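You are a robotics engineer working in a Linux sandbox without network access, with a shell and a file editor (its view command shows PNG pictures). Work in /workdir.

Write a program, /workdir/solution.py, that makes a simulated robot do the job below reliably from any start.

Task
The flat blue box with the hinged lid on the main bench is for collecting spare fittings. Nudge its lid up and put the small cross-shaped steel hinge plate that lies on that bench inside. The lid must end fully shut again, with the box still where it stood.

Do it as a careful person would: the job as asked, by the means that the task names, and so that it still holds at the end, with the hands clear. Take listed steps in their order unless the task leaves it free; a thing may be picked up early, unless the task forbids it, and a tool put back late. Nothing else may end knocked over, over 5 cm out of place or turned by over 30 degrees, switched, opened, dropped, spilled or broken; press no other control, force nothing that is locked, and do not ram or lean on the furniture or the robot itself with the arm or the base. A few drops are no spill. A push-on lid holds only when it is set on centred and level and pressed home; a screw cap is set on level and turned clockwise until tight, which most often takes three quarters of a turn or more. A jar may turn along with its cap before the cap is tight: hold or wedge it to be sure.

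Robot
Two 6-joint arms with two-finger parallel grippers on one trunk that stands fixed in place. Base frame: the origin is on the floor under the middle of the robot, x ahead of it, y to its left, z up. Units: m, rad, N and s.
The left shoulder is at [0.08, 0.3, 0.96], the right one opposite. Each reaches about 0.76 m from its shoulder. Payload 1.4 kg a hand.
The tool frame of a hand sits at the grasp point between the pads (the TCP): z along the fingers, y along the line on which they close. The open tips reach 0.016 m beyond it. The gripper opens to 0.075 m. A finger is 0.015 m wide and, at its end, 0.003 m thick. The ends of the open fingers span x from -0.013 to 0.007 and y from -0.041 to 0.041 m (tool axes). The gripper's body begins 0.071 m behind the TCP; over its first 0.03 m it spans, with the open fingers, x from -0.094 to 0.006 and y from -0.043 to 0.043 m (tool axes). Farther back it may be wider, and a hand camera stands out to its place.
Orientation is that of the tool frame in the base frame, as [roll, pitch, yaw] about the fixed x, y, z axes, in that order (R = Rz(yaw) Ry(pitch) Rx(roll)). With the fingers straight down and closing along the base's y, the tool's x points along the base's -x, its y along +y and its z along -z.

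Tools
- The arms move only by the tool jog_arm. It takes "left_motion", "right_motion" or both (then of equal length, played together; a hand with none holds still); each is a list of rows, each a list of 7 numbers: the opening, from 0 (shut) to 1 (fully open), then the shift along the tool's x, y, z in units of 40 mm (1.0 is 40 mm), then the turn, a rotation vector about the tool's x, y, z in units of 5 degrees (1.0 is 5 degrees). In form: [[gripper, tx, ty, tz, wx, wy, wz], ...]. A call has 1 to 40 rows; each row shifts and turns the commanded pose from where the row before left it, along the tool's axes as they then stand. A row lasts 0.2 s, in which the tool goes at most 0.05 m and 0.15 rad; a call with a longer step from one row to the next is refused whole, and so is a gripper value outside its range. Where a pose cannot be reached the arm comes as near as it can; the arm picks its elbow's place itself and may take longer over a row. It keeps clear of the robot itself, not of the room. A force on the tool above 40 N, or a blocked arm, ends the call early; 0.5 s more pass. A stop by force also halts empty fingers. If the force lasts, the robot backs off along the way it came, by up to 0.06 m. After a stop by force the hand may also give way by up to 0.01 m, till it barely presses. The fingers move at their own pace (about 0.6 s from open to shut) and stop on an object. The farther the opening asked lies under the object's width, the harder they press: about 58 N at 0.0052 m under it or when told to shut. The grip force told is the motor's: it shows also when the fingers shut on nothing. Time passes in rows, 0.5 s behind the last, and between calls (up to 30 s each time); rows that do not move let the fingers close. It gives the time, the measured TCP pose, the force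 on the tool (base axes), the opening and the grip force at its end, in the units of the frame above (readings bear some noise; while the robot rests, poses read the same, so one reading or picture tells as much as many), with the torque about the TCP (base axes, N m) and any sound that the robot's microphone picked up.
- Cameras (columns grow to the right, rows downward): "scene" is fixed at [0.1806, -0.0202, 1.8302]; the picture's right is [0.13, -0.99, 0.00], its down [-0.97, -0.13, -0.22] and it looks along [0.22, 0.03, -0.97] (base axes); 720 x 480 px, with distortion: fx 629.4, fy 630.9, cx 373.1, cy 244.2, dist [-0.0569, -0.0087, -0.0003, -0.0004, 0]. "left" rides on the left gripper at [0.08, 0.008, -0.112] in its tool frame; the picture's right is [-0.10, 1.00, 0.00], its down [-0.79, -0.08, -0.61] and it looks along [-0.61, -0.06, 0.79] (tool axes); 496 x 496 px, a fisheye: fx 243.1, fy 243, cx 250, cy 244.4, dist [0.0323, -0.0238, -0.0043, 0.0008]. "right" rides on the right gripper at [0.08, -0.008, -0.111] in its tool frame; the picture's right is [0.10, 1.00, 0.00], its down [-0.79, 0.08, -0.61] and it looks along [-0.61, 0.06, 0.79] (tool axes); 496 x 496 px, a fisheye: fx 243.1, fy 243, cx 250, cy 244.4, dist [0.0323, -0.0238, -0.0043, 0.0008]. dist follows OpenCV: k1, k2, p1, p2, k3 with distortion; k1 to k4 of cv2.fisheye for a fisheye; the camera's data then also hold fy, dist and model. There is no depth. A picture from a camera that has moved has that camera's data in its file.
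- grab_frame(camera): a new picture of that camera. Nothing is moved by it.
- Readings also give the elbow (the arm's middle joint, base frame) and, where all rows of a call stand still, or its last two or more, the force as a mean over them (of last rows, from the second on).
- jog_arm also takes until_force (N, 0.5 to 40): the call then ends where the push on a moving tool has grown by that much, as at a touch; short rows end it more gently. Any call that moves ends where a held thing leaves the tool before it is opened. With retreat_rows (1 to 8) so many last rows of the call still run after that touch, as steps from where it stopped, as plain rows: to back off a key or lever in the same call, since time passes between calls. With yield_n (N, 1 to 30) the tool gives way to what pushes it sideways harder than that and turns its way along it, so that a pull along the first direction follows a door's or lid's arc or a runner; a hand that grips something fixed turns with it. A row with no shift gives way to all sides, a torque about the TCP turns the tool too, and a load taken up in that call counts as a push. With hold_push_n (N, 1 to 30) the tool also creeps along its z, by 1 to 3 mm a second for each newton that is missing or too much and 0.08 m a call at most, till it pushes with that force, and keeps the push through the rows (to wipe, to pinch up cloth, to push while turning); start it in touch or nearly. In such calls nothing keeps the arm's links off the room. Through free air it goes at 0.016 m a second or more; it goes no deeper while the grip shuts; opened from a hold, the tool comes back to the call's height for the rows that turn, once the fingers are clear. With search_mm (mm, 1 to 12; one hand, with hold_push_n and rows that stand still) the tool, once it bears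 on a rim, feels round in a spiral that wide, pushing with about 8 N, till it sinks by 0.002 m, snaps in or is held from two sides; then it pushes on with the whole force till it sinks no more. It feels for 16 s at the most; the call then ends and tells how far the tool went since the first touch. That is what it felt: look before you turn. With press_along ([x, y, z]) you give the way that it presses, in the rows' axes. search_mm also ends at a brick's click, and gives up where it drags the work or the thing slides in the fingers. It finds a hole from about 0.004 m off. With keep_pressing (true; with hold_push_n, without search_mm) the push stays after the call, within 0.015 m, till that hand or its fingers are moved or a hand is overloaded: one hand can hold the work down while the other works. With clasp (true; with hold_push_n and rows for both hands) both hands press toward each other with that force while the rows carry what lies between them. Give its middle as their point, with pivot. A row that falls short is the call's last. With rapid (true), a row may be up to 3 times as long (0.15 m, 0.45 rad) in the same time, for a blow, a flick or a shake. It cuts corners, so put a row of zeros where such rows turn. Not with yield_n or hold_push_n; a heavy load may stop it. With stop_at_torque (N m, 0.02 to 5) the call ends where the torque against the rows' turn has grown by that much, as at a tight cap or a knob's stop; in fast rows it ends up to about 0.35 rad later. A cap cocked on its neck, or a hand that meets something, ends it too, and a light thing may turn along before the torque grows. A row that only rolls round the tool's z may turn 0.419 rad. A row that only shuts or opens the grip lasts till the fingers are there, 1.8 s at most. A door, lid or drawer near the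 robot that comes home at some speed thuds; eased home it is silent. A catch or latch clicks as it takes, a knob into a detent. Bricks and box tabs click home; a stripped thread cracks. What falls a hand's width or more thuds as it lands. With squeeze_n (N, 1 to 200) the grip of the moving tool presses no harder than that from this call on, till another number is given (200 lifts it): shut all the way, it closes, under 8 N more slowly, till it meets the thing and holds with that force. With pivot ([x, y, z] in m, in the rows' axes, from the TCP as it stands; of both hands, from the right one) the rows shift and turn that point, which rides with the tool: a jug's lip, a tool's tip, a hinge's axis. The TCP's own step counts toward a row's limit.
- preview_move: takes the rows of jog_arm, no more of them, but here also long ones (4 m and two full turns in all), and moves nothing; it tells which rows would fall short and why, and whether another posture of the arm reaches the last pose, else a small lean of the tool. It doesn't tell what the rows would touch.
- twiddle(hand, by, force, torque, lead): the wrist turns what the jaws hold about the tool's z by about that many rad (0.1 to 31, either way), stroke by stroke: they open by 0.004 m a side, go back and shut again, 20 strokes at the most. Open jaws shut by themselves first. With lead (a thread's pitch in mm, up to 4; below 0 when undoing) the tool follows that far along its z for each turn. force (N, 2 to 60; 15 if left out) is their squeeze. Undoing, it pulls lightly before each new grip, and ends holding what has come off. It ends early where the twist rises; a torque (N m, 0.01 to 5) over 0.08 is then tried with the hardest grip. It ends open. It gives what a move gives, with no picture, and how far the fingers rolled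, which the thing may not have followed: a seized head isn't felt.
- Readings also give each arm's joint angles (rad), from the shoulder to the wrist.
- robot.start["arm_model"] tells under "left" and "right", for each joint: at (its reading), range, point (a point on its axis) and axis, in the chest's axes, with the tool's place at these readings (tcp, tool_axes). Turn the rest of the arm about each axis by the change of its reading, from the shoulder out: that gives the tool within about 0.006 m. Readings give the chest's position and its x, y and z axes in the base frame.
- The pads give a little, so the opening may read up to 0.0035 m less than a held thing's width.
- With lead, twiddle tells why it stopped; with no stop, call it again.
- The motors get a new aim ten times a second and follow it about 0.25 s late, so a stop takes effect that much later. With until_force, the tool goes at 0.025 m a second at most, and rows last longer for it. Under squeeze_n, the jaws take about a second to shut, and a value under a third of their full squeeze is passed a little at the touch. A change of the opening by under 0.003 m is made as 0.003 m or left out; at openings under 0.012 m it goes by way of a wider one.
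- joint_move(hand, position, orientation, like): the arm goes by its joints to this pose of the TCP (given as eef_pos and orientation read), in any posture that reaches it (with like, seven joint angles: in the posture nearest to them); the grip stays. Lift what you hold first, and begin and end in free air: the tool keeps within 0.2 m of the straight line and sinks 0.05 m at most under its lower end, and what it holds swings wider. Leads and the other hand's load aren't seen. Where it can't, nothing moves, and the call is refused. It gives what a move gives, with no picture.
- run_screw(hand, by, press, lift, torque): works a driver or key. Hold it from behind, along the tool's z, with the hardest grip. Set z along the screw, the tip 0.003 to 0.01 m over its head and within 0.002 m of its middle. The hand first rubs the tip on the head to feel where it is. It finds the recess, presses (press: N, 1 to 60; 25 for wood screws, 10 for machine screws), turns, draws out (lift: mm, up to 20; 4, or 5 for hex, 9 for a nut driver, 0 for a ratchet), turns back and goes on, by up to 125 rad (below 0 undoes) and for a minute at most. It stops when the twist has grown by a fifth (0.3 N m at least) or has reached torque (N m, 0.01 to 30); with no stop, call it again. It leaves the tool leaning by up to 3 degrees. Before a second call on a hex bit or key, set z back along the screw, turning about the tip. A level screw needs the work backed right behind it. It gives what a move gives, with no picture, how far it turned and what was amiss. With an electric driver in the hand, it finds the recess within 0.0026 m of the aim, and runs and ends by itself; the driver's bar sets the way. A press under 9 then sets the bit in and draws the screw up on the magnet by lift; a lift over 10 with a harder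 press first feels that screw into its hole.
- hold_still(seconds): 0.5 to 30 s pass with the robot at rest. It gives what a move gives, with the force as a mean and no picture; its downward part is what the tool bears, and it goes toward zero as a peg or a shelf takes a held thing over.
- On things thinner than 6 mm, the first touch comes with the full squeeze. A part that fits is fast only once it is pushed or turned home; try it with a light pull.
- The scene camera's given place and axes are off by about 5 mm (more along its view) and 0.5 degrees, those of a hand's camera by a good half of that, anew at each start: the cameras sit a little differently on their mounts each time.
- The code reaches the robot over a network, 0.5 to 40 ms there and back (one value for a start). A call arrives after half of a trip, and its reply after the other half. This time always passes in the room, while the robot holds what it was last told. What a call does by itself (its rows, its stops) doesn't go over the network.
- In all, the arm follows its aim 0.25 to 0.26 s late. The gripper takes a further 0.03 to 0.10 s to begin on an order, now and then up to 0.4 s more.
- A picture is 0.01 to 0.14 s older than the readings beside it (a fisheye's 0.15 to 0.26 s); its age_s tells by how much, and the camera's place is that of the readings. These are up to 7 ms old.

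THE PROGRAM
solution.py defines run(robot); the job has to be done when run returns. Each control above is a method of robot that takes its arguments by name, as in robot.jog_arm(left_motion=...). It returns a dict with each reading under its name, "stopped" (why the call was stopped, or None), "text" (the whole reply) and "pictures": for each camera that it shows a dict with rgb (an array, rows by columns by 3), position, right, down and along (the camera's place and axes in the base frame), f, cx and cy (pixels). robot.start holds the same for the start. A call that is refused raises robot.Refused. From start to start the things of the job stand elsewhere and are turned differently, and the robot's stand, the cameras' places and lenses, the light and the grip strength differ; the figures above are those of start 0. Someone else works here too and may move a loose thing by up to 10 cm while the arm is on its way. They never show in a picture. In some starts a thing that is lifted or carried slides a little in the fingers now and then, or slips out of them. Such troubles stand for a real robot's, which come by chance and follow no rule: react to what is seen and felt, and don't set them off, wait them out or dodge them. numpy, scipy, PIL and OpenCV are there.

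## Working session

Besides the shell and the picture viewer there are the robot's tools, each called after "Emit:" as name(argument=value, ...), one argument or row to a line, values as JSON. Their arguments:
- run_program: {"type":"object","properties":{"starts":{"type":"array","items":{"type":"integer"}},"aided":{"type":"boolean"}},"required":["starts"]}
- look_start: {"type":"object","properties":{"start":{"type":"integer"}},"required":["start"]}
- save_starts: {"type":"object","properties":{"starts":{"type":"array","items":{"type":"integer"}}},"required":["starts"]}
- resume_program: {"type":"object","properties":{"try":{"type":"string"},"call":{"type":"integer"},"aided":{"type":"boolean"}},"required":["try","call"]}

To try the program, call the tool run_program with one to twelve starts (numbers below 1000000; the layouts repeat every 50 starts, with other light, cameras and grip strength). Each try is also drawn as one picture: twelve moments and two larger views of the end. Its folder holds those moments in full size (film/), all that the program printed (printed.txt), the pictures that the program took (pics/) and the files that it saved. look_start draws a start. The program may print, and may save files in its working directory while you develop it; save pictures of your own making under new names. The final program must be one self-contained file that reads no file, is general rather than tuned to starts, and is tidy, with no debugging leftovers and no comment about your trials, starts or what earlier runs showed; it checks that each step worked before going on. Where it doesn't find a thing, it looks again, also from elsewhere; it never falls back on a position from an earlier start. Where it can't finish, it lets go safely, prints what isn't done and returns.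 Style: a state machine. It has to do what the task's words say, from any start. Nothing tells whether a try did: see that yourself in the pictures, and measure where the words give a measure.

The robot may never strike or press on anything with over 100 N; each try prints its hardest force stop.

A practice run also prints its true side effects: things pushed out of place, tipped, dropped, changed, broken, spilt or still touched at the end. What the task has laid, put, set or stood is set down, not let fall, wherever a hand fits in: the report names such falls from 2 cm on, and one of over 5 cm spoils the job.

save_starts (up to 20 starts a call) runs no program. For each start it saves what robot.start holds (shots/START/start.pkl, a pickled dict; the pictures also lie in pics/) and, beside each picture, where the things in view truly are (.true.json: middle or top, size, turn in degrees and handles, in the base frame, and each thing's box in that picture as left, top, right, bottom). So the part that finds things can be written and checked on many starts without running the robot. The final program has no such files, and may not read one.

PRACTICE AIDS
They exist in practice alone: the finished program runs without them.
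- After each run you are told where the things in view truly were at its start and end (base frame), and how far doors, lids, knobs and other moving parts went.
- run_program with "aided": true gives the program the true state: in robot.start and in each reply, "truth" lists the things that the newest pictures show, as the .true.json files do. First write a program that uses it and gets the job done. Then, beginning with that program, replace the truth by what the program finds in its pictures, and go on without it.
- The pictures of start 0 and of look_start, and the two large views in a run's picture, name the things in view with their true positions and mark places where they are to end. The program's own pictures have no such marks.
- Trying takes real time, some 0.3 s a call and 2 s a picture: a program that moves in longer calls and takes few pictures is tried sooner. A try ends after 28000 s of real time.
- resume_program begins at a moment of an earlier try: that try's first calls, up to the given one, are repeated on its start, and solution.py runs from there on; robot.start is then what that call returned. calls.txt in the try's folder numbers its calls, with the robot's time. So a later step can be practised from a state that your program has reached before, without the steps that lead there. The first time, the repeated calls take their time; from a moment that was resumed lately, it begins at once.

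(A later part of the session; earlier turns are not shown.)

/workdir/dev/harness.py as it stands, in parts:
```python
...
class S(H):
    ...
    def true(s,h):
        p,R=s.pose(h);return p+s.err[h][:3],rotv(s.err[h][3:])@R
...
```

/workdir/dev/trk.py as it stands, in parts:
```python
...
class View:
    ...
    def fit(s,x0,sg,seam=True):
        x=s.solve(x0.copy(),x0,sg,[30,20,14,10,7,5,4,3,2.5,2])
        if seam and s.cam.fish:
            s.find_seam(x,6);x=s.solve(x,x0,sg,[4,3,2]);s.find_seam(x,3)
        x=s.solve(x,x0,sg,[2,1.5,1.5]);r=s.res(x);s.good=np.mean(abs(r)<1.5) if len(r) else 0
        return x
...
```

View /workdir/dev/m0.png

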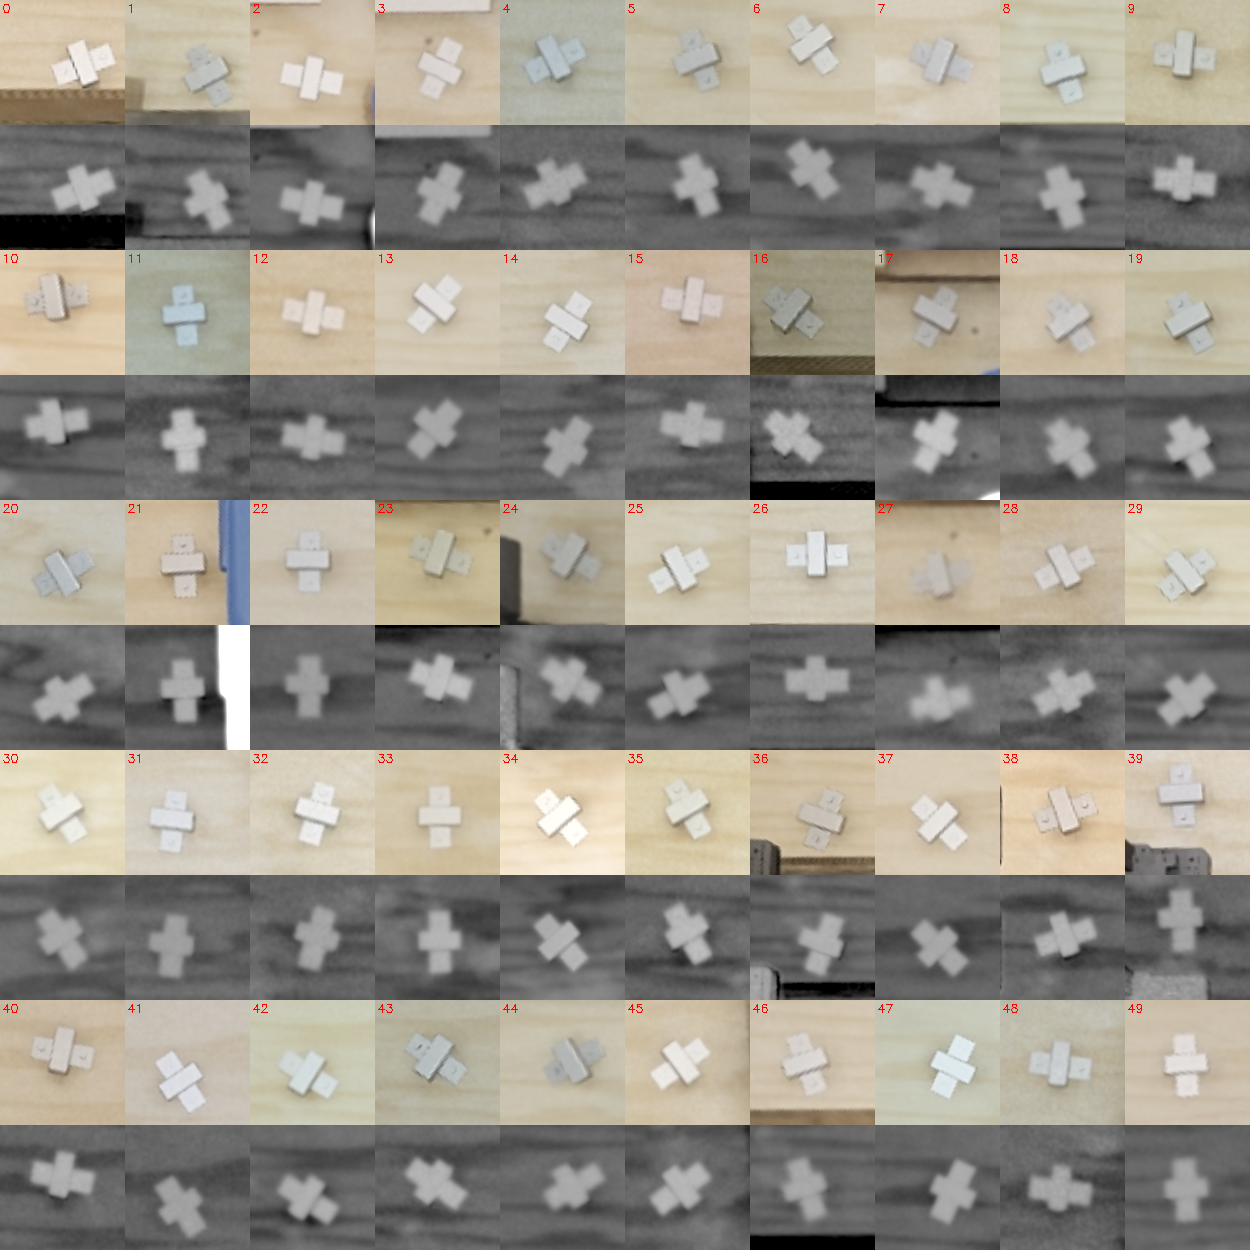

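```bash
mkdir -p /workdir/src; cd /workdir/src
cat > a_head.py <<'E'
"""Put the hinge plate into the blue box and shut the box again where it stood."""
from dataclasses import dataclass, field, replace

import cv2
import numpy as np
from scipy.ndimage import gaussian_filter1d, map_coordinates
from scipy.spatial.transform import Rotation

BENCH = 0.88                                # height of the bench top
AHEAD, LEFT, UP = np.eye(3)
TIP = np.array([0.0, 0.0, 0.016])           # middle of the fingertips, from the TCP
FULL_OPENING = 0.075


class Trouble(Exception):
    """A step did not work."""


# ---------------------------------------------------------------- geometry

def unit(v):
    v = np.asarray(v, float)
    return v / (np.linalg.norm(v, axis=-1, keepdims=True) + 1e-12)


def wrap(angle, period=2 * np.pi):
    return (angle + period / 2) % period - period / 2


def turn(vector):
    return Rotation.from_rotvec(vector).as_matrix()


def turn_vector(matrix):
    return Rotation.from_matrix(matrix).as_rotvec()


def rot_x(a):
    c, s = np.cos(a), np.sin(a)
    return np.array([[1, 0, 0], [0, c, -s], [0, s, c]])


def rot_y(a):
    c, s = np.cos(a), np.sin(a)
    return np.array([[c, 0, s], [0, 1, 0], [-s, 0, c]])


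def rot_z(a):
    c, s = np.cos(a), np.sin(a)
    return np.array([[c, -s, 0], [s, c, 0], [0, 0, 1]])


def frame(z, x):
    """Axes with this z, and with x as near to the given one as can be."""
    z = unit(z)
    x = unit(x - z * (x @ z))
    return np.c_[x, np.cross(z, x), z]


def corners(*spans):
    return np.array(np.meshgrid(*spans)).reshape(3, -1).T


def linearise(function, x, step=1e-4):
    value = function(x)
    return value, np.array([(function(x + step * e) - value) / step for e in np.eye(len(x))]).T


@dataclass(frozen=True)
class Place:
    """Where a thing stands on the bench."""
    x: float
    y: float
    yaw: float

    @property
    def centre(self):
        return np.array([self.x, self.y, BENCH])

    @property
    def axes(self):
        return rot_z(self.yaw)

    def world(self, points):
        return np.asarray(points, float) @ self.axes.T + self.centre

    def local(self, points):
        return (np.asarray(points, float) - self.centre) @ self.axes

    def distance(self, other):
        return float(np.hypot(other.x - self.x, other.y - self.y))

    def turn_to(self, other):
        return wrap(other.yaw - self.yaw)

    def toward(self, other, share):
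        return Place(self.x + share * (other.x - self.x), self.y + share * (other.y - self.y),
                     self.yaw + share * self.turn_to(other))


E
cat > b_kin.py <<'E'
# ---------------------------------------------------------------- the arms' build

FINGERS_DOWN = np.diag([-1.0, 1.0, -1.0])
JOINT_LOW = np.array([-2.583, -1.536, 0.035, -1.536, 0.035, -2.059])
JOINT_HIGH = np.array([3.019, 2.059, 3.054, 1.536, 3.107, 2.059])
STIFFNESS = np.array([68.0, 64.0, 66.0, 12.3, 11.3, 10.4])     # N m / rad, with the links' give
UPPER_ARM, FOREARM, WRIST_LINK = 0.264, np.array([0.245, 0.0, 0.06]), 0.074
WRIST_TO_TCP = np.array([0.044, 0.0, 0.1663])
SIDES = {"left": 1, "right": -1}


def arm_base(side):
    return np.array([0.06, 0.3 * side, 0.96])


def forward(side, q):
    """TCP, tool axes and the places of shoulder, elbow and both wrist joints."""
    swing = rot_z(-side * q[0])
    shoulder = arm_base(side) + swing @ [0.02, 0, 0]
    elbow = shoulder + swing @ rot_y(q[1]) @ [0, 0, UPPER_ARM]
    pitch_joint = elbow + swing @ rot_y(q[1] + q[2] - np.pi / 2) @ FOREARM
    pitch = swing @ rot_y(q[1] + q[2] + q[3] - np.pi)
    wrist = pitch_joint + pitch @ [0, 0, -WRIST_LINK]
    axes = pitch @ rot_x(side * (q[4] - np.pi / 2)) @ rot_z(side * q[5]) @ FINGERS_DOWN
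    return wrist + axes @ WRIST_TO_TCP, axes, (shoulder, elbow, pitch_joint, wrist)


def inverse(side, tcp, axes):
    """Joint angles for a pose, and their margin to the limits (below 0: out of reach)."""
    wrist = tcp - axes @ WRIST_TO_TCP - arm_base(side)
    swing = np.arctan2(wrist[1], wrist[0])
    m = rot_z(-swing) @ axes @ FINGERS_DOWN
    lean = np.arcsin(np.clip(-m[1, 2], -1, 1))
    pitch, roll = np.arctan2(m[0, 2], m[2, 2]), np.arctan2(m[1, 0], m[1, 1])
    out = np.hypot(wrist[0], wrist[1]) - 0.02 + WRIST_LINK * np.sin(pitch)
    high = wrist[2] + WRIST_LINK * np.cos(pitch)
    forearm = np.linalg.norm(FOREARM)
    cosine = (out ** 2 + high ** 2 - UPPER_ARM ** 2 - forearm ** 2) / (2 * UPPER_ARM * forearm)
    bend = np.arccos(np.clip(cosine, -1, 1))
    q1 = np.arctan2(out, high) - np.arctan2(forearm * np.sin(bend), UPPER_ARM + forearm * np.cos(bend))
    q2 = bend + np.arctan2(FOREARM[2], FOREARM[0])
    q = np.array([-side * swing, q1, q2, wrap(pitch + np.pi - q1 - q2), np.pi / 2 + side * lean, side * roll])
    stretch = 0.5 * bend if abs(cosine) < 1 else 1 - abs(cosine)
    return q, min((q - JOINT_LOW).min(), (JOINT_HIGH - q).min(), stretch)


def jacobian(side, q):
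    tcp, axes, _ = forward(side, q)

    def offset(angles):
        other_tcp, other_axes, _ = forward(side, angles)
        spin = other_axes @ axes.T
        return np.r_[other_tcp - tcp, spin[2, 1], spin[0, 2], spin[1, 0]]

    return linearise(offset, q, 1e-6)[1]


def gripper_solids(width):
    """Corner points of the gripper's rail, motor, two fingers and camera, in tool axes."""
    half = width / 2
    fingers = [np.vstack([corners([-0.007, 0.006], [s * half, s * (half + 0.003)], [0.016]),
                          corners([-0.065, 0.006], [s * half, s * (half + 0.024)], [-0.045, -0.066])])
               for s in (1, -1)]
    return [corners([-0.094, 0.006], [-0.044, 0.044], [-0.085, -0.06]),
            corners([-0.075, -0.014], [-0.03, 0.03], [-0.2, -0.085]), *fingers,
            corners([0.06, 0.1], [-0.024, 0.024], [-0.135, -0.095])]


def arm_balls(side, q):
    """Centres and radii of balls that cover the arm."""
    tcp, axes, (shoulder, elbow, pitch_joint, wrist) = forward(side, q)
    hand = np.array([[-0.003, 0, 0.004, 0.014], [-0.012, 0, -0.02, 0.026], [-0.044, 0, -0.125, 0.036],
                     [0.03, 0, -0.12, 0.015], [0.08, 0, -0.115, 0.03]]
                    + [[x, y, -0.067, 0.034] for x in (-0.018, -0.07) for y in (-0.022, 0.022)])
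    links = np.vstack([np.linspace(shoulder, elbow, 6), np.linspace(elbow, pitch_joint, 7), wrist])
    return (np.vstack([hand[:, :3] @ axes.T + tcp, links]), np.r_[hand[:, 3], np.full(len(links), 0.045)])


def clearance(balls, other_balls):
    gaps = np.linalg.norm(balls[0][:, None] - other_balls[0], axis=2)
    return (gaps - balls[1][:, None] - other_balls[1]).min()


E
cat > c_box.py <<'E'
# ---------------------------------------------------------------- the box's shape
# Box axes: u along the hinge, v toward the lid's tab, w up; the origin is under its middle.

HALF_LENGTH, HALF_WIDTH, SEAM, LID_TOP, FLOOR = 0.1046, 0.0685, 0.0431, 0.0731, 0.004
HINGE = np.array([0.0, -0.071, 0.044])


def box_ring(height, inset, count=9):
    radius = 0.0237 - 0.023 * inset
    arc = np.linspace(0, np.pi / 2, count)
    quarter = np.c_[HALF_LENGTH - inset - radius + radius * np.cos(arc),
                    HALF_WIDTH - inset - radius + radius * np.sin(arc), np.full(count, height)]
    return np.vstack([quarter, quarter[::-1] * [-1, 1, 1], quarter * [-1, -1, 1], quarter[::-1] * [1, -1, 1]])


def box_bar(start, end, v, w):
    arc = np.linspace(0, 2 * np.pi, 10, endpoint=False)
    return np.vstack([np.c_[np.full(10, u), v + 0.003 * np.cos(arc), w + 0.003 * np.sin(arc)] for u in (start, end)])


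def with_lid(points, angle):
    """Where points of the shut lid are when it stands open by this angle."""
    return (np.asarray(points, float) - HINGE) @ rot_x(angle).T + HINGE


BASE_SOLIDS = [np.vstack([box_ring(*r) for r in ((0, 0.008), (0.003, 0.0068), (0.008, 0.0059), (0.0426, 0.0006))]),
               box_bar(0.039, 0.0785, *HINGE[1:]), box_bar(-0.0785, -0.039, *HINGE[1:])]
LID_SOLIDS = [np.vstack([box_ring(*r) for r in ((0.0436, 0.0005), (0.0673, 0.0022), (0.0691, 0.0028),
                                                (0.0716, 0.0101), (LID_TOP, 0.0381))]),
              box_bar(-0.0345, 0.0345, 0.0722, 0.05)]


def box_solids(lid_angle):
    return BASE_SOLIDS + [with_lid(solid, lid_angle) for solid in LID_SOLIDS]


def seam_line():
    """Points on the seam between base and lid where it lies bare, and its direction there."""
    ring = box_ring(SEAM, 0.0005, 5)
    points = np.vstack([np.linspace(a, b, int(np.linalg.norm(a - b) / 0.008) + 1, endpoint=False)
                        for a, b in zip(ring, np.roll(ring, -1, 0))])
    along = unit(np.roll(points, -1, 0) - np.roll(points, 1, 0))
    u, v = abs(points[:, 0]), points[:, 1]
    covered = (v > 0.06) & (u < 0.04) | (v < -0.06) & (abs(u - 0.06) < 0.025)
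    return points[~covered], along[~covered]


SEAM_POINTS, SEAM_DIRECTIONS = seam_line()


E
cat > d_vision.py <<'E'
# ---------------------------------------------------------------- pictures

def sample(image, points):
    return map_coordinates(image, [points[..., 1], points[..., 0]], order=1, mode="nearest")


def grow(mask, pixels):
    return cv2.dilate(mask, cv2.getStructuringElement(cv2.MORPH_ELLIPSE, (2 * pixels + 1,) * 2))


def blueness(rgb):
    """Low on wood, middling on steel and white, high on the box; shade changes it little."""
    smooth = cv2.GaussianBlur(rgb.astype(np.float32), (0, 0), 0.8)
    return np.log((smooth[..., 2] + 6) / (smooth[..., 0] + 6))


def contour_points(solid):
    """The points of a convex solid (camera axes) that make its outline, and the way to its middle."""
    middle = unit(solid.mean(0))
    across = unit(np.cross(middle, [0.3, 0.9, 0.1]))
    flat = np.c_[solid @ across, solid @ np.cross(middle, across)] / np.maximum(solid @ middle, 1e-3)[:, None]
    return solid[cv2.convexHull((flat * 1000).astype(np.float32), returnPoints=False)[:, 0]], middle


def angle_outside(solid, rays):
    points, middle = contour_points(solid)
    normals = unit(np.cross(points, np.roll(points, -1, 0)))
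    return (rays @ (normals * -np.sign(normals @ middle)[:, None]).T).max(1)


class Camera:
    def __init__(self, picture):
        self.rgb = picture["rgb"]
        self.position = np.array(picture["position"], float)
        left, _, right = np.linalg.svd(np.c_[picture["right"], picture["down"], picture["along"]])
        self.axes = left @ right
        self.focal = np.array([picture["f"], picture.get("fy", picture["f"])])
        self.middle = np.array([picture["cx"], picture["cy"]])
        self.distortion = np.array(picture["dist"], float)
        self.fisheye = picture["model"] == "fisheye"
        self.hidden = np.zeros(self.rgb.shape[:2], np.uint8)      # pixels that the robot covers

    def stretch(self, radius):
        k = self.distortion if self.fisheye else self.distortion[[0, 1, 4]]
        return np.polyval(np.r_[k[::-1], 1], np.minimum(radius, 1.45) ** 2)

    def rays(self, pixels):
        flat = (np.reshape(pixels, (-1, 2)) - self.middle) / self.focal
        seen = np.linalg.norm(flat, axis=1) + 1e-12
        radius = seen
        for _ in range(12):
            radius = seen / self.stretch(radius)
        angle = radius if self.fisheye else np.arctan(radius)
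        return np.c_[flat * (np.sin(angle) / seen)[:, None], np.cos(angle)]

    def pixels(self, points):
        """Pixels of points that are given in the camera's axes."""
        points = np.reshape(points, (-1, 3))
        off_axis = np.linalg.norm(points[:, :2], axis=1) + 1e-12
        angle = np.minimum(np.arctan2(off_axis, points[:, 2]), 1.45)
        radius = angle if self.fisheye else np.tan(angle)
        return points[:, :2] * (radius * self.stretch(radius) / off_axis)[:, None] * self.focal + self.middle

    def local(self, points):
        return (points - self.position) @ self.axes

    def mask(self, solids):
        """The pixels that convex solids (camera axes) cover."""
        mask = np.zeros_like(self.hidden)
        for solid in solids:
            points = contour_points(solid)[0]
            edge = self.pixels(np.linspace(points, np.roll(points, -1, 0), 6, endpoint=False, axis=1))
            cv2.fillPoly(mask, [edge.round().astype(np.int32)], 1)
        return mask

    def hide_balls(self, centres, radii):
        points = self.local(centres)
        for pixel, radius in zip(self.pixels(points), (radii + 0.015) * self.focal[0] / points[:, 2]):
            cv2.circle(self.hidden, (int(pixel[0]), int(pixel[1])), int(radius), 1, -1)


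class PlanView:
    """A picture redrawn as a map of a level plane; rows run along x, columns along y."""

    def __init__(self, camera, height, low, high, step):
        self.low, self.step = np.array(low, float), step
        x, y = np.meshgrid(*[np.arange(a, b, step) for a, b in zip(low, high)], indexing="ij")
        self.points = np.dstack([x, y, np.full(x.shape, height)])
        self.map = camera.pixels(camera.local(self.points)).reshape(*x.shape, 2).astype(np.float32)
        self.rgb = cv2.remap(camera.rgb, self.map, None, cv2.INTER_LINEAR, borderMode=cv2.BORDER_REPLICATE)
        self.seen = self.carry(1 - camera.hidden) > 0

    def carry(self, image):
        return cv2.remap(image, self.map, None, cv2.INTER_NEAREST)

    def position(self, row, column):
        return self.low + self.step * np.array([row, column])


def blue_outline(camera, near):
    """Edge points of the blue thing that lies in the mask, and the pixels that it covers."""
    rgb = camera.rgb.astype(np.float32)
    blue, light = blueness(rgb), rgb.mean(2)
    lit = light > 22
    inside = blue[lit & (near > 0) & (camera.hidden == 0)]
    points, covered = [np.zeros((0, 2))], np.zeros_like(near)
    others = blue[(light > 60) & (near == 0) & (blue < np.percentile(inside, 85) - 0.15)] if len(inside) > 200 else []
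    if len(others) < 200:
        return points[0], covered
    neutral = np.percentile(others, 90)
    own = np.median(inside[inside > neutral + 0.1]) if (inside > neutral + 0.1).sum() > 100 else neutral + 0.3
    level = max(neutral + 0.4 * (own - neutral), own - 0.35)
    count, labels = cv2.connectedComponents(
        cv2.morphologyEx(((blue > level) & lit).astype(np.uint8), cv2.MORPH_OPEN, np.ones((3, 3))))
    votes = np.bincount(labels[(blue > own - 0.05) & (near > 0)], minlength=count)
    votes[0] = 0
    contrast = cv2.GaussianBlur(rgb[..., 2] - rgb[..., 0], (0, 0), 0.6)
    offsets = np.arange(-4, 4.01, 0.25)
    for label in np.nonzero(votes > max(60, 0.04 * votes.max()))[0]:
        part = (labels == label).astype(np.uint8)
        covered |= part
        contour = max(cv2.findContours(part, cv2.RETR_EXTERNAL, cv2.CHAIN_APPROX_NONE)[0], key=len)[:, 0]
        contour = gaussian_filter1d(contour.astype(float), 2.5, axis=0, mode="wrap")
        normal = unit(np.roll(contour, -1, 0) - np.roll(contour, 1, 0))[:, ::-1] * [-1, 1]
        across = contour[:, None] + normal[:, None] * offsets[:, None]
        profile = sample(contrast, across)
        fall = np.clip(-np.diff(profile), 0, None) ** 2
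        edge = contour + normal * (fall @ (offsets[:-1] + 0.125) / (fall.sum(1) + 1e-9))[:, None]
        sound = ((profile[:, 0] - profile[:, -1] > 15) & (sample(light, across[:, -1]) > 25)
                 & (edge > 4).all(1) & (edge < np.array(light.shape[::-1]) - 5).all(1)
                 & (sample(camera.hidden, edge) == 0))
        if camera.fisheye:
            sound &= np.linalg.norm(edge - camera.middle, axis=1) < 250
        points.append(edge[sound])
    return np.vstack(points)[::2], covered


class BoxFit:
    """Lays the box's shape over a picture.

    The seven unknowns are the camera's shift, its turn about a pivot, and the lid's angle."""

    def __init__(self, camera, pivot, box, guess, spread):
        self.camera, self.pivot, self.box = camera, pivot, box
        self.guess, self.spread = np.array(guess, float), np.array(spread, float)
        self.x = self.guess.copy()
        near = camera.mask([self.in_camera(solid, self.x) for solid in box_solids(self.x[6])])
        edge, self.covered = blue_outline(camera, grow(near, 10))
        self.edge_rays = camera.rays(edge)
        self.seam_index, self.seam_rays = np.zeros(0, int), np.zeros((0, 3))
        self.solve([30, 20, 14, 10, 7, 5, 4, 3, 2.5, 2])
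        if camera.fisheye:
            self.find_seam(6)
            self.solve([4, 3, 2])
            self.find_seam(3)
        self.solve([2, 1.5, 1.5])
        errors = self.errors(self.x)
        self.matches = int((abs(errors) < 1.5).sum())
        self.sound = self.matches > max(60, 0.55 * len(errors))

    def in_camera(self, points, x):
        spin = turn(x[3:6])
        position = self.pivot + x[:3] + spin @ (self.camera.position - self.pivot)
        return (self.box.world(points) - position) @ spin @ self.camera.axes

    def errors(self, x):
        """How many pixels each edge point and seam point lies off the shape."""
        edge = np.min([angle_outside(self.in_camera(solid, x), self.edge_rays) for solid in box_solids(x[6])], 0)
        points, along = SEAM_POINTS[self.seam_index], SEAM_DIRECTIONS[self.seam_index]
        planes = unit(np.cross(self.in_camera(points, x), self.in_camera(points + along, x)))
        return np.r_[edge, (planes * self.seam_rays).sum(1)] * self.camera.focal[0]

    def solve(self, scales):
        for scale in scales:
            errors, slope = linearise(self.errors, self.x)
            weights = (1 + (errors / scale) ** 2) ** -2 / max(scale, 1.5) ** 2
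            normal = slope.T @ (weights[:, None] * slope) + np.diag(self.spread ** -2)
            self.x = self.x - np.linalg.solve(
                normal, slope.T @ (weights * errors) + (self.x - self.guess) / self.spread ** 2)
        self.doubt = np.sqrt(np.linalg.inv(normal).diagonal())

    def find_seam(self, reach):
        """Looks for the seam's dark line within so many pixels of where the shape has it."""
        camera, light = self.camera, self.camera.rgb.astype(np.float32).mean(2)
        points = self.in_camera(SEAM_POINTS, self.x)
        pixels = camera.pixels(points)
        up = unit(camera.pixels(self.in_camera(SEAM_POINTS + 0.001 * UP, self.x)) - pixels)
        along = unit(camera.pixels(self.in_camera(SEAM_POINTS + 0.001 * SEAM_DIRECTIONS, self.x)) - pixels)
        outward = self.in_camera(SEAM_POINTS + np.cross(SEAM_DIRECTIONS, UP), self.x) - points
        offsets = np.arange(-reach, reach + 0.01, 0.25)

        def profile(shift):
            line = pixels[:, None] + up[:, None] * (offsets + shift)[:, None]
            return np.mean([sample(light, line + k * along[:, None]) for k in range(-2, 3)], 0)

        middle = profile(0)
        darkness = (np.minimum(profile(-2.5), profile(2.5)) - middle) / (middle + 20)
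        best = darkness.argmax(1)
        found = pixels + up * offsets[best][:, None]
        sound = (((unit(-points) * outward).sum(1) > 0.3) & (darkness.max(1) > 0.08)
                 & (best > 0) & (best < len(offsets) - 1) & (sample(camera.hidden, found) == 0)
                 & (sample(self.covered, found + 4 * up) > 0) & (sample(self.covered, found - 4 * up) > 0))
        self.seam_index, self.seam_rays = np.nonzero(sound)[0], camera.rays(found[sound])

    def tab_votes(self):
        """How many more edge points fit the shape as it is than the shape turned half round."""
        def fitting(flip):
            solids = [self.in_camera(solid * [flip, flip, 1], self.x) for solid in box_solids(0)]
            errors = np.min([angle_outside(solid, self.edge_rays) for solid in solids], 0) * self.camera.focal[0]
            return np.exp(-0.5 * errors ** 2).sum()

        return fitting(1) - fitting(-1)

    def place(self):
        """Where the box stands if the camera is where it is said to be."""
        spin = turn(self.x[3:6])
        centre = self.pivot + spin.T @ (self.box.centre - self.pivot - self.x[:3])
        return Place(centre[0], centre[1], wrap(self.box.yaw - self.x[5]))


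BENCH_LOW, BENCH_HIGH = (0.25, -0.5), (0.85, 0.55)            # the part of the room that is searched


def fit_box_from_above(camera, box, lid_angle=0.0, lid_spread=1e-4):
    return BoxFit(camera, box.centre, box, np.r_[np.zeros(6), lid_angle],
                  [0.03, 0.03, 1e-4, 1e-4, 1e-4, 0.3, lid_spread])


def find_shut_box(camera):
    """The fit of the shut box in a scene picture, or None. Its tab may be on either long side."""
    plan = PlanView(camera, BENCH + 0.05, BENCH_LOW, BENCH_HIGH, 0.002)
    blue = np.where(plan.seen & (plan.rgb.mean(2) > 25), blueness(plan.rgb), -9).astype(np.float32)
    peak = cv2.erode(blue, np.ones((15, 15))).max()
    usual = np.median(blue[blue > -9])
    if peak < usual + 0.4:
        return None
    count, labels, stats, _ = cv2.connectedComponentsWithStats((blue > 0.3 * usual + 0.7 * peak).astype(np.uint8))
    label = 1 + stats[1:, cv2.CC_STAT_AREA].argmax()
    middle, sides, angle = cv2.minAreaRect(np.argwhere(labels == label).astype(np.float32))
    yaw = np.radians(angle + 90 * (sides[1] > sides[0]))
    fits = [fit_box_from_above(camera, Place(*plan.position(*middle), yaw + k * np.pi / 2)) for k in range(4)]
    best = max(fits, key=lambda fit: fit.matches)
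    return best if best.sound else None


def plate_pattern(yaw, step):
    """The plate from above, with a strip of bench round it; its thin wing lies along the yaw."""
    x, y = np.meshgrid(*[np.arange(-round(0.034 / step), round(0.034 / step) + 1) * step] * 2, indexing="ij")
    u, v = abs(x * np.cos(yaw) + y * np.sin(yaw)), abs(y * np.cos(yaw) - x * np.sin(yaw))
    outside = np.minimum(np.maximum(u - 0.025, v - 0.009), np.maximum(u - 0.007, v - 0.018))
    return np.clip(0.5 - outside / 0.003, 0, 1).astype(np.float32), (outside < 0.009).astype(np.float32)


def find_plate(camera, low=BENCH_LOW, high=BENCH_HIGH, step=0.0015, level=BENCH):
    """The plate's place and how well the picture matches it (1 is best)."""
    plan = PlanView(camera, level + 0.005, low, high, step)
    blue, seen = blueness(plan.rgb) * (1 if level == BENCH else -1), plan.seen.astype(np.float32)

    def match(yaw, blue, seen):
        pattern, window = plate_pattern(yaw, step)
        window /= window.sum()
        pattern -= (pattern * window).sum()
        mean, square, product = (cv2.filter2D(image, -1, kernel) for image, kernel in
                                 ((blue * seen, window), (blue * blue * seen, window), (seen, window)))
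        share = np.maximum(product, 0.3)
        mean, square = mean / share, square / share
        product = (cv2.filter2D(blue * seen, -1, pattern * window) - mean * cv2.filter2D(seen, -1, pattern * window))
        spread = np.sqrt(np.maximum(square - mean ** 2, 0) + 0.015 ** 2)
        return product / spread / np.sqrt((pattern ** 2 * window).sum() * share) * (share > 0.6)

    yaws = np.radians(np.arange(0, 180, 15))
    scores = np.array([match(yaw, blue, seen) for yaw in yaws])
    index, row, column = np.unravel_index(scores.argmax(), scores.shape)
    reach = round(0.045 / step)
    top, left = max(row - reach, 0), max(column - reach, 0)
    patch = np.s_[top:row + reach, left:column + reach]
    yaws = yaws[index] + np.radians(np.arange(-12, 13, 2))
    scores = np.array([match(yaw, blue[patch], seen[patch]) for yaw in yaws])
    index, row, column = np.unravel_index(scores.argmax(), scores.shape)
    return Place(*plan.position(top + row, left + column), yaws[index]), scores.max()


def survey_bench(camera, box):
    """The x of the bench's front edge, and the points at which something lies on the bench."""
    plan = PlanView(camera, BENCH, BENCH_LOW, BENCH_HIGH, 0.003)
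    under_box = grow(camera.mask([camera.local(box.world(solid)) for solid in box_solids(0)]), 5)
    free = plan.seen & (plan.carry(under_box) == 0)
    blue, light = blueness(plan.rgb), np.log(plan.rgb.mean(2) + 6)
    offset = plan.points - box.centre
    sure_bench = free & (abs(offset[..., 0] - 0.02) < 0.04) & (abs(offset[..., 1]) < 0.35)
    blue, light = blue - np.median(blue[sure_bench]), light - np.median(light[sure_bench])
    wood = (abs(blue) < 0.1) & (light > -0.2)
    middle = free & (abs(plan.points[..., 1]) < 0.3)
    share = (wood & middle).sum(1) / np.maximum(middle.sum(1), 1)
    edge_row = np.cumsum(0.5 - share)[plan.points[:, 0, 0] < box.x].argmax() + 1
    things = cv2.morphologyEx((free & ((blue > 0.12) | (light < -0.3))).astype(np.uint8),
                              cv2.MORPH_OPEN, np.ones((3, 3)))
    things[:edge_row + 3] = 0
    return plan.position(edge_row, 0)[0], plan.points[things > 0]


E
cd /workdir; cat > dev/s1.py <<'E'
import pickle,json,time,sys
for f in('a_head','b_kin','c_box','d_vision'): exec(open(f'/workdir/src/{f}.py').read())
np.set_printoptions(precision=3,suppress=True,linewidth=200)
def truebox(things):
    B=[x for x in things if x['name']=='lunch box' and 'centre' in x][0];L=[x for x in things if x['name']=='lunch box lid'][0]
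    ax=np.array(L['axis']);yaw=np.arctan2(ax[1],ax[0]);d=np.array(L['handles'][0])-L['pivot']
    if abs(L['now'])<20: yaw=np.arctan2(d[1],d[0])-np.pi/2
    return Place(*B['centre'][:2],yaw)
def load(s):
    d=pickle.load(open(f'/workdir/shots/{s}/start.pkl','rb'));T=json.load(open(f'/workdir/shots/{s}/pics/000_scene.true.json'))['things']
    cam=Camera(d['pictures']['scene'])
    for h,sd in SIDES.items(): cam.hide_balls(*arm_balls(sd,np.delete(d[h+'_joint angles'],2)))
    return d,T,cam
if __name__=='__main__':
  out=[]
  for s in range(50):
    d,T,cam=load(s);tb=truebox(T);P=[x for x in T if x['name']=='hinge plate'][0]
    t0=time.time();f=find_shut_box(cam);t1=time.time()
    if f is None: print(s,'NO BOX');continue
    b=f.place();p,sc=find_plate(cam);t2=time.time();e,th=survey_bench(cam,b)
    print(s,'box %.0f %.0f yaw %.1f m %d/%d tab %.0f'%((b.x-tb.x)*1e3,(b.y-tb.y)*1e3,np.degrees(tb.turn_to(b)),f.matches,len(f.edge_rays),f.tab_votes()),'| plate %.0f %.0f yaw %.0f sc %.2f'%((p.x-P['centre'][0])*1e3,(p.y-P['centre'][1])*1e3,np.degrees(wrap(p.yaw-np.radians(P['yaw']),np.pi)),sc),'| edge %.3f'%e,'t %.1f %.1f'%(t1-t0,t2-t1))
    if s<12:
        pl=PlanView(cam,BENCH,BENCH_LOW,BENCH_HIGH,.003);im=pl.rgb[...,::-1].copy();im[~pl.seen]//=2
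        ij=((th[:,:2]-pl.low)/.003).round().astype(int);im[ij[:,0],ij[:,1]]=(0,0,255);im[int(round((e-.25)/.003))]=(0,255,0);out.append(im[::-1,::-1])
  cv2.imwrite('/workdir/dev/m0.png',np.vstack([np.hstack(out[i:i+3]) for i in range(0,12,3)]))
E
python dev/s1.py
```

```text
0 box -0 -18 yaw -0.4 m 209/212 tab 37 | plate -1 -16 yaw 0 sc 0.81 | edge 0.400 t 0.4 0.7
1 box -9 -13 yaw 0.2 m 214/214 tab 29 | plate -9 -17 yaw 0 sc 0.91 | edge 0.442 t 0.4 0.7
2 box -12 1 yaw -0.1 m 170/170 tab 35 | plate -12 2 yaw 0 sc 0.92 | edge 0.388 t 0.4 0.7
3 box -2 -3 yaw 0.4 m 210/210 tab 53 | plate -5 -3 yaw 0 sc 0.92 | edge 0.400 t 0.4 0.7
4 box 4 7 yaw -0.2 m 194/194 tab 33 | plate 3 7 yaw -1 sc 0.90 | edge 0.355 t 0.4 0.7
5 box 1 -5 yaw -0.2 m 176/182 tab 29 | plate 3 -7 yaw 1 sc 0.88 | edge 0.406 t 0.4 0.7
6 box 13 1 yaw -0.5 m 176/176 tab 42 | plate 14 1 yaw 1 sc 0.91 | edge 0.364 t 0.4 0.7
7 NO BOX
8 box -7 -1 yaw 0.2 m 181/181 tab 41 | plate -7 -1 yaw 1 sc 0.91 | edge 0.394 t 0.4 0.7
9 box 4 2 yaw 179.0 m 203/204 tab 0 | plate 6 3 yaw -1 sc 0.90 | edge 0.454 t 0.4 0.7
10 box 10 5 yaw 0.0 m 182/182 tab 32 | plate 13 7 yaw 0 sc 0.89 | edge 0.412 t 0.4 0.7
11 box -2 5 yaw -0.3 m 143/178 tab 23 | plate -1 3 yaw 1 sc 0.92 | edge 0.352 t 0.4 0.7
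12 box 0 -0 yaw 0.3 m 140/143 tab 29 | plate -2 -0 yaw 1 sc 0.92 | edge 0.352 t 0.4 0.7
13 box 7 1 yaw -0.0 m 190/205 tab 6 | plate 7 3 yaw -1 sc 0.92 | edge 0.409 t 0.4 0.7
14 box -7 -3 yaw -0.4 m 217/217 tab 57 | plate -7 -3 yaw 1 sc 0.93 | edge 0.394 t 0.4 0.7
15 box 10 -4 yaw -0.1 m 159/176 tab 0 | plate 10 -4 yaw 0 sc 0.88 | edge 0.412 t 0.4 0.7
16 box 5 16 yaw 0.6 m 170/177 tab 29 | plate 2 16 yaw 0 sc 0.89 | edge 0.454 t 0.4 0.7
17 box -2 2 yaw 0.2 m 204/204 tab 5 | plate -3 2 yaw -2 sc 0.86 | edge 0.400 t 0.4 0.7
18 box -5 -4 yaw 0.3 m 184/184 tab 38 | plate -6 -5 yaw 1 sc 0.89 | edge 0.397 t 0.4 0.7
19 box -8 0 yaw -0.3 m 178/178 tab 51 | plate -6 -1 yaw 1 sc 0.89 | edge 0.394 t 0.4 0.7
20 box -4 2 yaw -179.7 m 177/177 tab 1 | plate -8 1 yaw 1 sc 0.92 | edge 0.346 t 0.4 0.7
21 box -0 3 yaw -0.1 m 195/195 tab 59 | plate -1 4 yaw 1 sc 0.86 | edge 0.349 t 0.4 0.7
22 box -0 6 yaw -0.6 m 162/162 tab 34 | plate 3 4 yaw 2 sc 0.85 | edge 0.454 t 0.4 0.7
23 box 5 -4 yaw -0.4 m 210/210 tab 40 | plate 6 -2 yaw 0 sc 0.91 | edge 0.358 t 0.4 0.7
24 box 4 -5 yaw 0.3 m 153/153 tab 25 | plate 6 -5 yaw 0 sc 0.90 | edge 0.406 t 0.4 0.7
25 box -7 8 yaw -0.5 m 135/143 tab 4 | plate -6 6 yaw -1 sc 0.88 | edge 0.346 t 0.4 0.7
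26 box 8 -4 yaw 0.0 m 177/178 tab 3 | plate 6 -3 yaw 1 sc 0.91 | edge 0.457 t 0.4 0.7
27 box -8 -0 yaw 0.2 m 124/132 tab 21 | plate -10 -2 yaw -1 sc 0.86 | edge 0.394 t 0.4 0.7
28 box -2 2 yaw -0.2 m 175/175 tab 28 | plate -3 -1 yaw -1 sc 0.88 | edge 0.352 t 0.4 0.7
29 box -7 4 yaw 0.2 m 183/193 tab 33 | plate -8 2 yaw 1 sc 0.88 | edge 0.394 t 0.4 0.7
30 box 3 0 yaw 0.8 m 147/170 tab 37 | plate 0 1 yaw 0 sc 0.89 | edge 0.451 t 0.4 0.7
31 box -5 11 yaw -0.3 m 198/198 tab 46 | plate -5 12 yaw 1 sc 0.90 | edge 0.346 t 0.4 0.7
32 box 3 -3 yaw 0.4 m 160/173 tab -0 | plate 0 -3 yaw 0 sc 0.91 | edge 0.355 t 0.4 0.7
33 box -0 -0 yaw 0.5 m 147/147 tab 28 | plate -3 -1 yaw 1 sc 0.91 | edge 0.451 t 0.4 0.7
34 box -4 2 yaw -0.7 m 170/177 tab 16 | plate -2 3 yaw -1 sc 0.90 | edge 0.448 t 0.4 0.7
35 box 2 2 yaw -0.3 m 208/208 tab 5 | plate 4 1 yaw -1 sc 0.91 | edge 0.457 t 0.4 0.7
36 box -3 -6 yaw 0.3 m 212/212 tab 48 | plate -3 -8 yaw 1 sc 0.85 | edge 0.397 t 0.4 0.7
37 box -7 0 yaw 0.0 m 209/209 tab 50 | plate -8 -1 yaw -1 sc 0.91 | edge 0.394 t 0.4 0.7
38 box 2 0 yaw 0.1 m 199/199 tab 55 | plate 1 -2 yaw -1 sc 0.89 | edge 0.355 t 0.4 0.7
39 box 19 2 yaw 0.3 m 195/195 tab -1 | plate 15 4 yaw -1 sc 0.88 | edge 0.469 t 0.4 0.7
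40 box 9 -1 yaw 0.3 m 182/195 tab 15 | plate 8 0 yaw 0 sc 0.90 | edge 0.358 t 0.4 0.7
41 box -15 5 yaw -0.1 m 175/175 tab 33 | plate -15 6 yaw 0 sc 0.93 | edge 0.385 t 0.4 0.7
42 box -9 6 yaw -0.2 m 209/211 tab 40 | plate -9 4 yaw 0 sc 0.90 | edge 0.394 t 0.4 0.7
43 box 2 -3 yaw -0.4 m 200/215 tab 38 | plate 5 3 yaw 0 sc 0.92 | edge 0.352 t 0.4 0.7
44 box 3 -7 yaw 0.2 m 198/198 tab 58 | plate 2 -8 yaw 0 sc 0.87 | edge 0.406 t 0.4 0.7
45 box -0 6 yaw -0.1 m 155/168 tab 42 | plate 1 6 yaw 1 sc 0.93 | edge 0.352 t 0.4 0.7
46 box 2 5 yaw 0.2 m 156/156 tab 36 | plate 0 5 yaw 0 sc 0.90 | edge 0.403 t 0.4 0.7
47 box -4 -13 yaw -0.5 m 215/215 tab 43 | plate -3 -12 yaw -1 sc 0.92 | edge 0.346 t 0.4 0.7
48 box -2 1 yaw 0.1 m 209/209 tab 44 | plate -1 3 yaw 0 sc 0.90 | edge 0.400 t 0.4 0.7
49 box 2 3 yaw 0.6 m 127/127 tab 21 | plate -1 1 yaw 1 sc 0.92 | edge 0.400 t 0.4 0.7Traceback (most recent call last):
  File "/workdir/dev/s1.py", line 25, in <module>
    cv2.imwrite('/workdir/dev/m0.png',np.vstack([np.hstack(out[i:i+3]) for i in range(0,12,3)]))
                                      ~~~~~~~~~^^^^^^^^^^^^^^^^^^^^^^^^^^^^^^^^^^^^^^^^^^^^^^^^
    return _nx.concatenate(arrs, 0, dtype=dtype, casting=casting)
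           ~~~~~~~~~~~~~~~^^^^^^^^^^^^^^^^^^^^^^^^^^^^^^^^^^^^^^^
ValueError: all the input array dimensions except for the concatenation axis must match exactly, but along dimension 1, the array at index 0 has size 1050 and the array at index 3 has size 700
```

View /workdir/dev/m0.png

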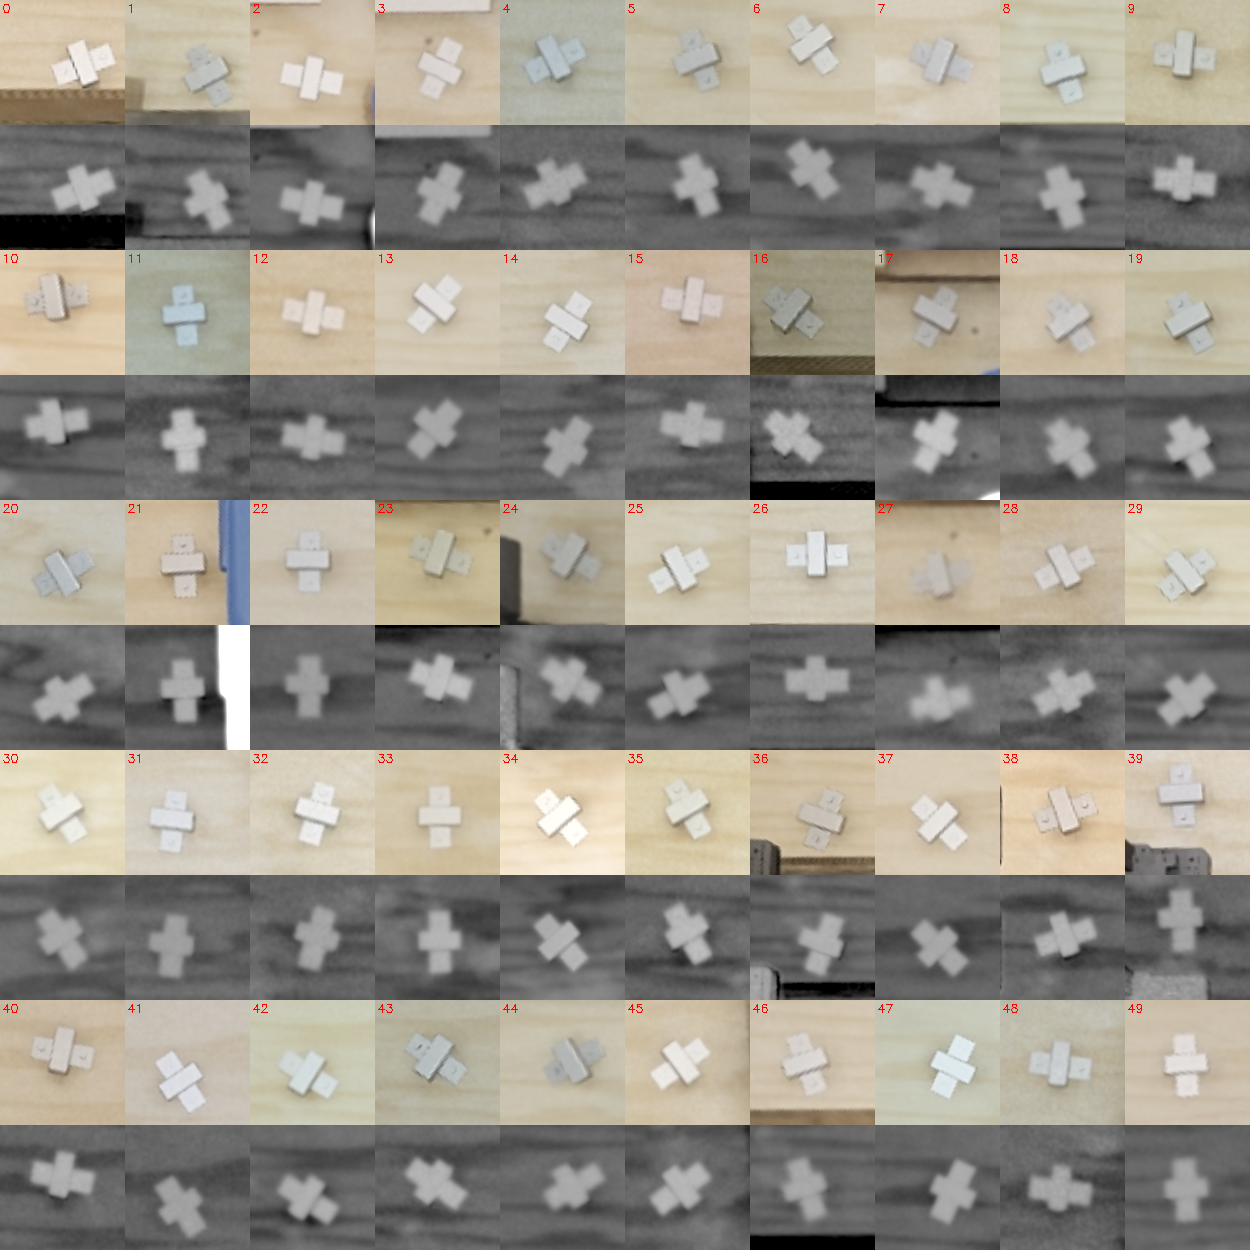

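```bash
cd /workdir; cat > dev/s2.py <<'E'
from s1 import *
out=[]
for s in (7,11,30,45,9,14):
    d,T,cam=load(s);tb=truebox(T);f=fit_box_from_above(cam,tb);print(s,f.matches,len(f.edge_rays),f.sound)
    im=cam.rgb[...,::-1].copy();im[cam.hidden>0]//=2
    for p in cam.pixels(f.edge_rays): cv2.circle(im,tuple(p.round().astype(int)),1,(0,0,255),-1)
    e,th=survey_bench(cam,tb)
    for p in cam.pixels(cam.local(th)): im[min(int(p[1]),479),min(int(p[0]),719)]=(255,0,255)
    out.append(im)
cv2.imwrite('dev/m0.png',np.vstack([np.hstack(out[i:i+2]) for i in (0,2,4)]))
E
python dev/s2.py
```

```text
7 198 198 True
11 143 178 True
30 147 170 True
45 155 168 True
9 203 204 True
14 217 217 True
```

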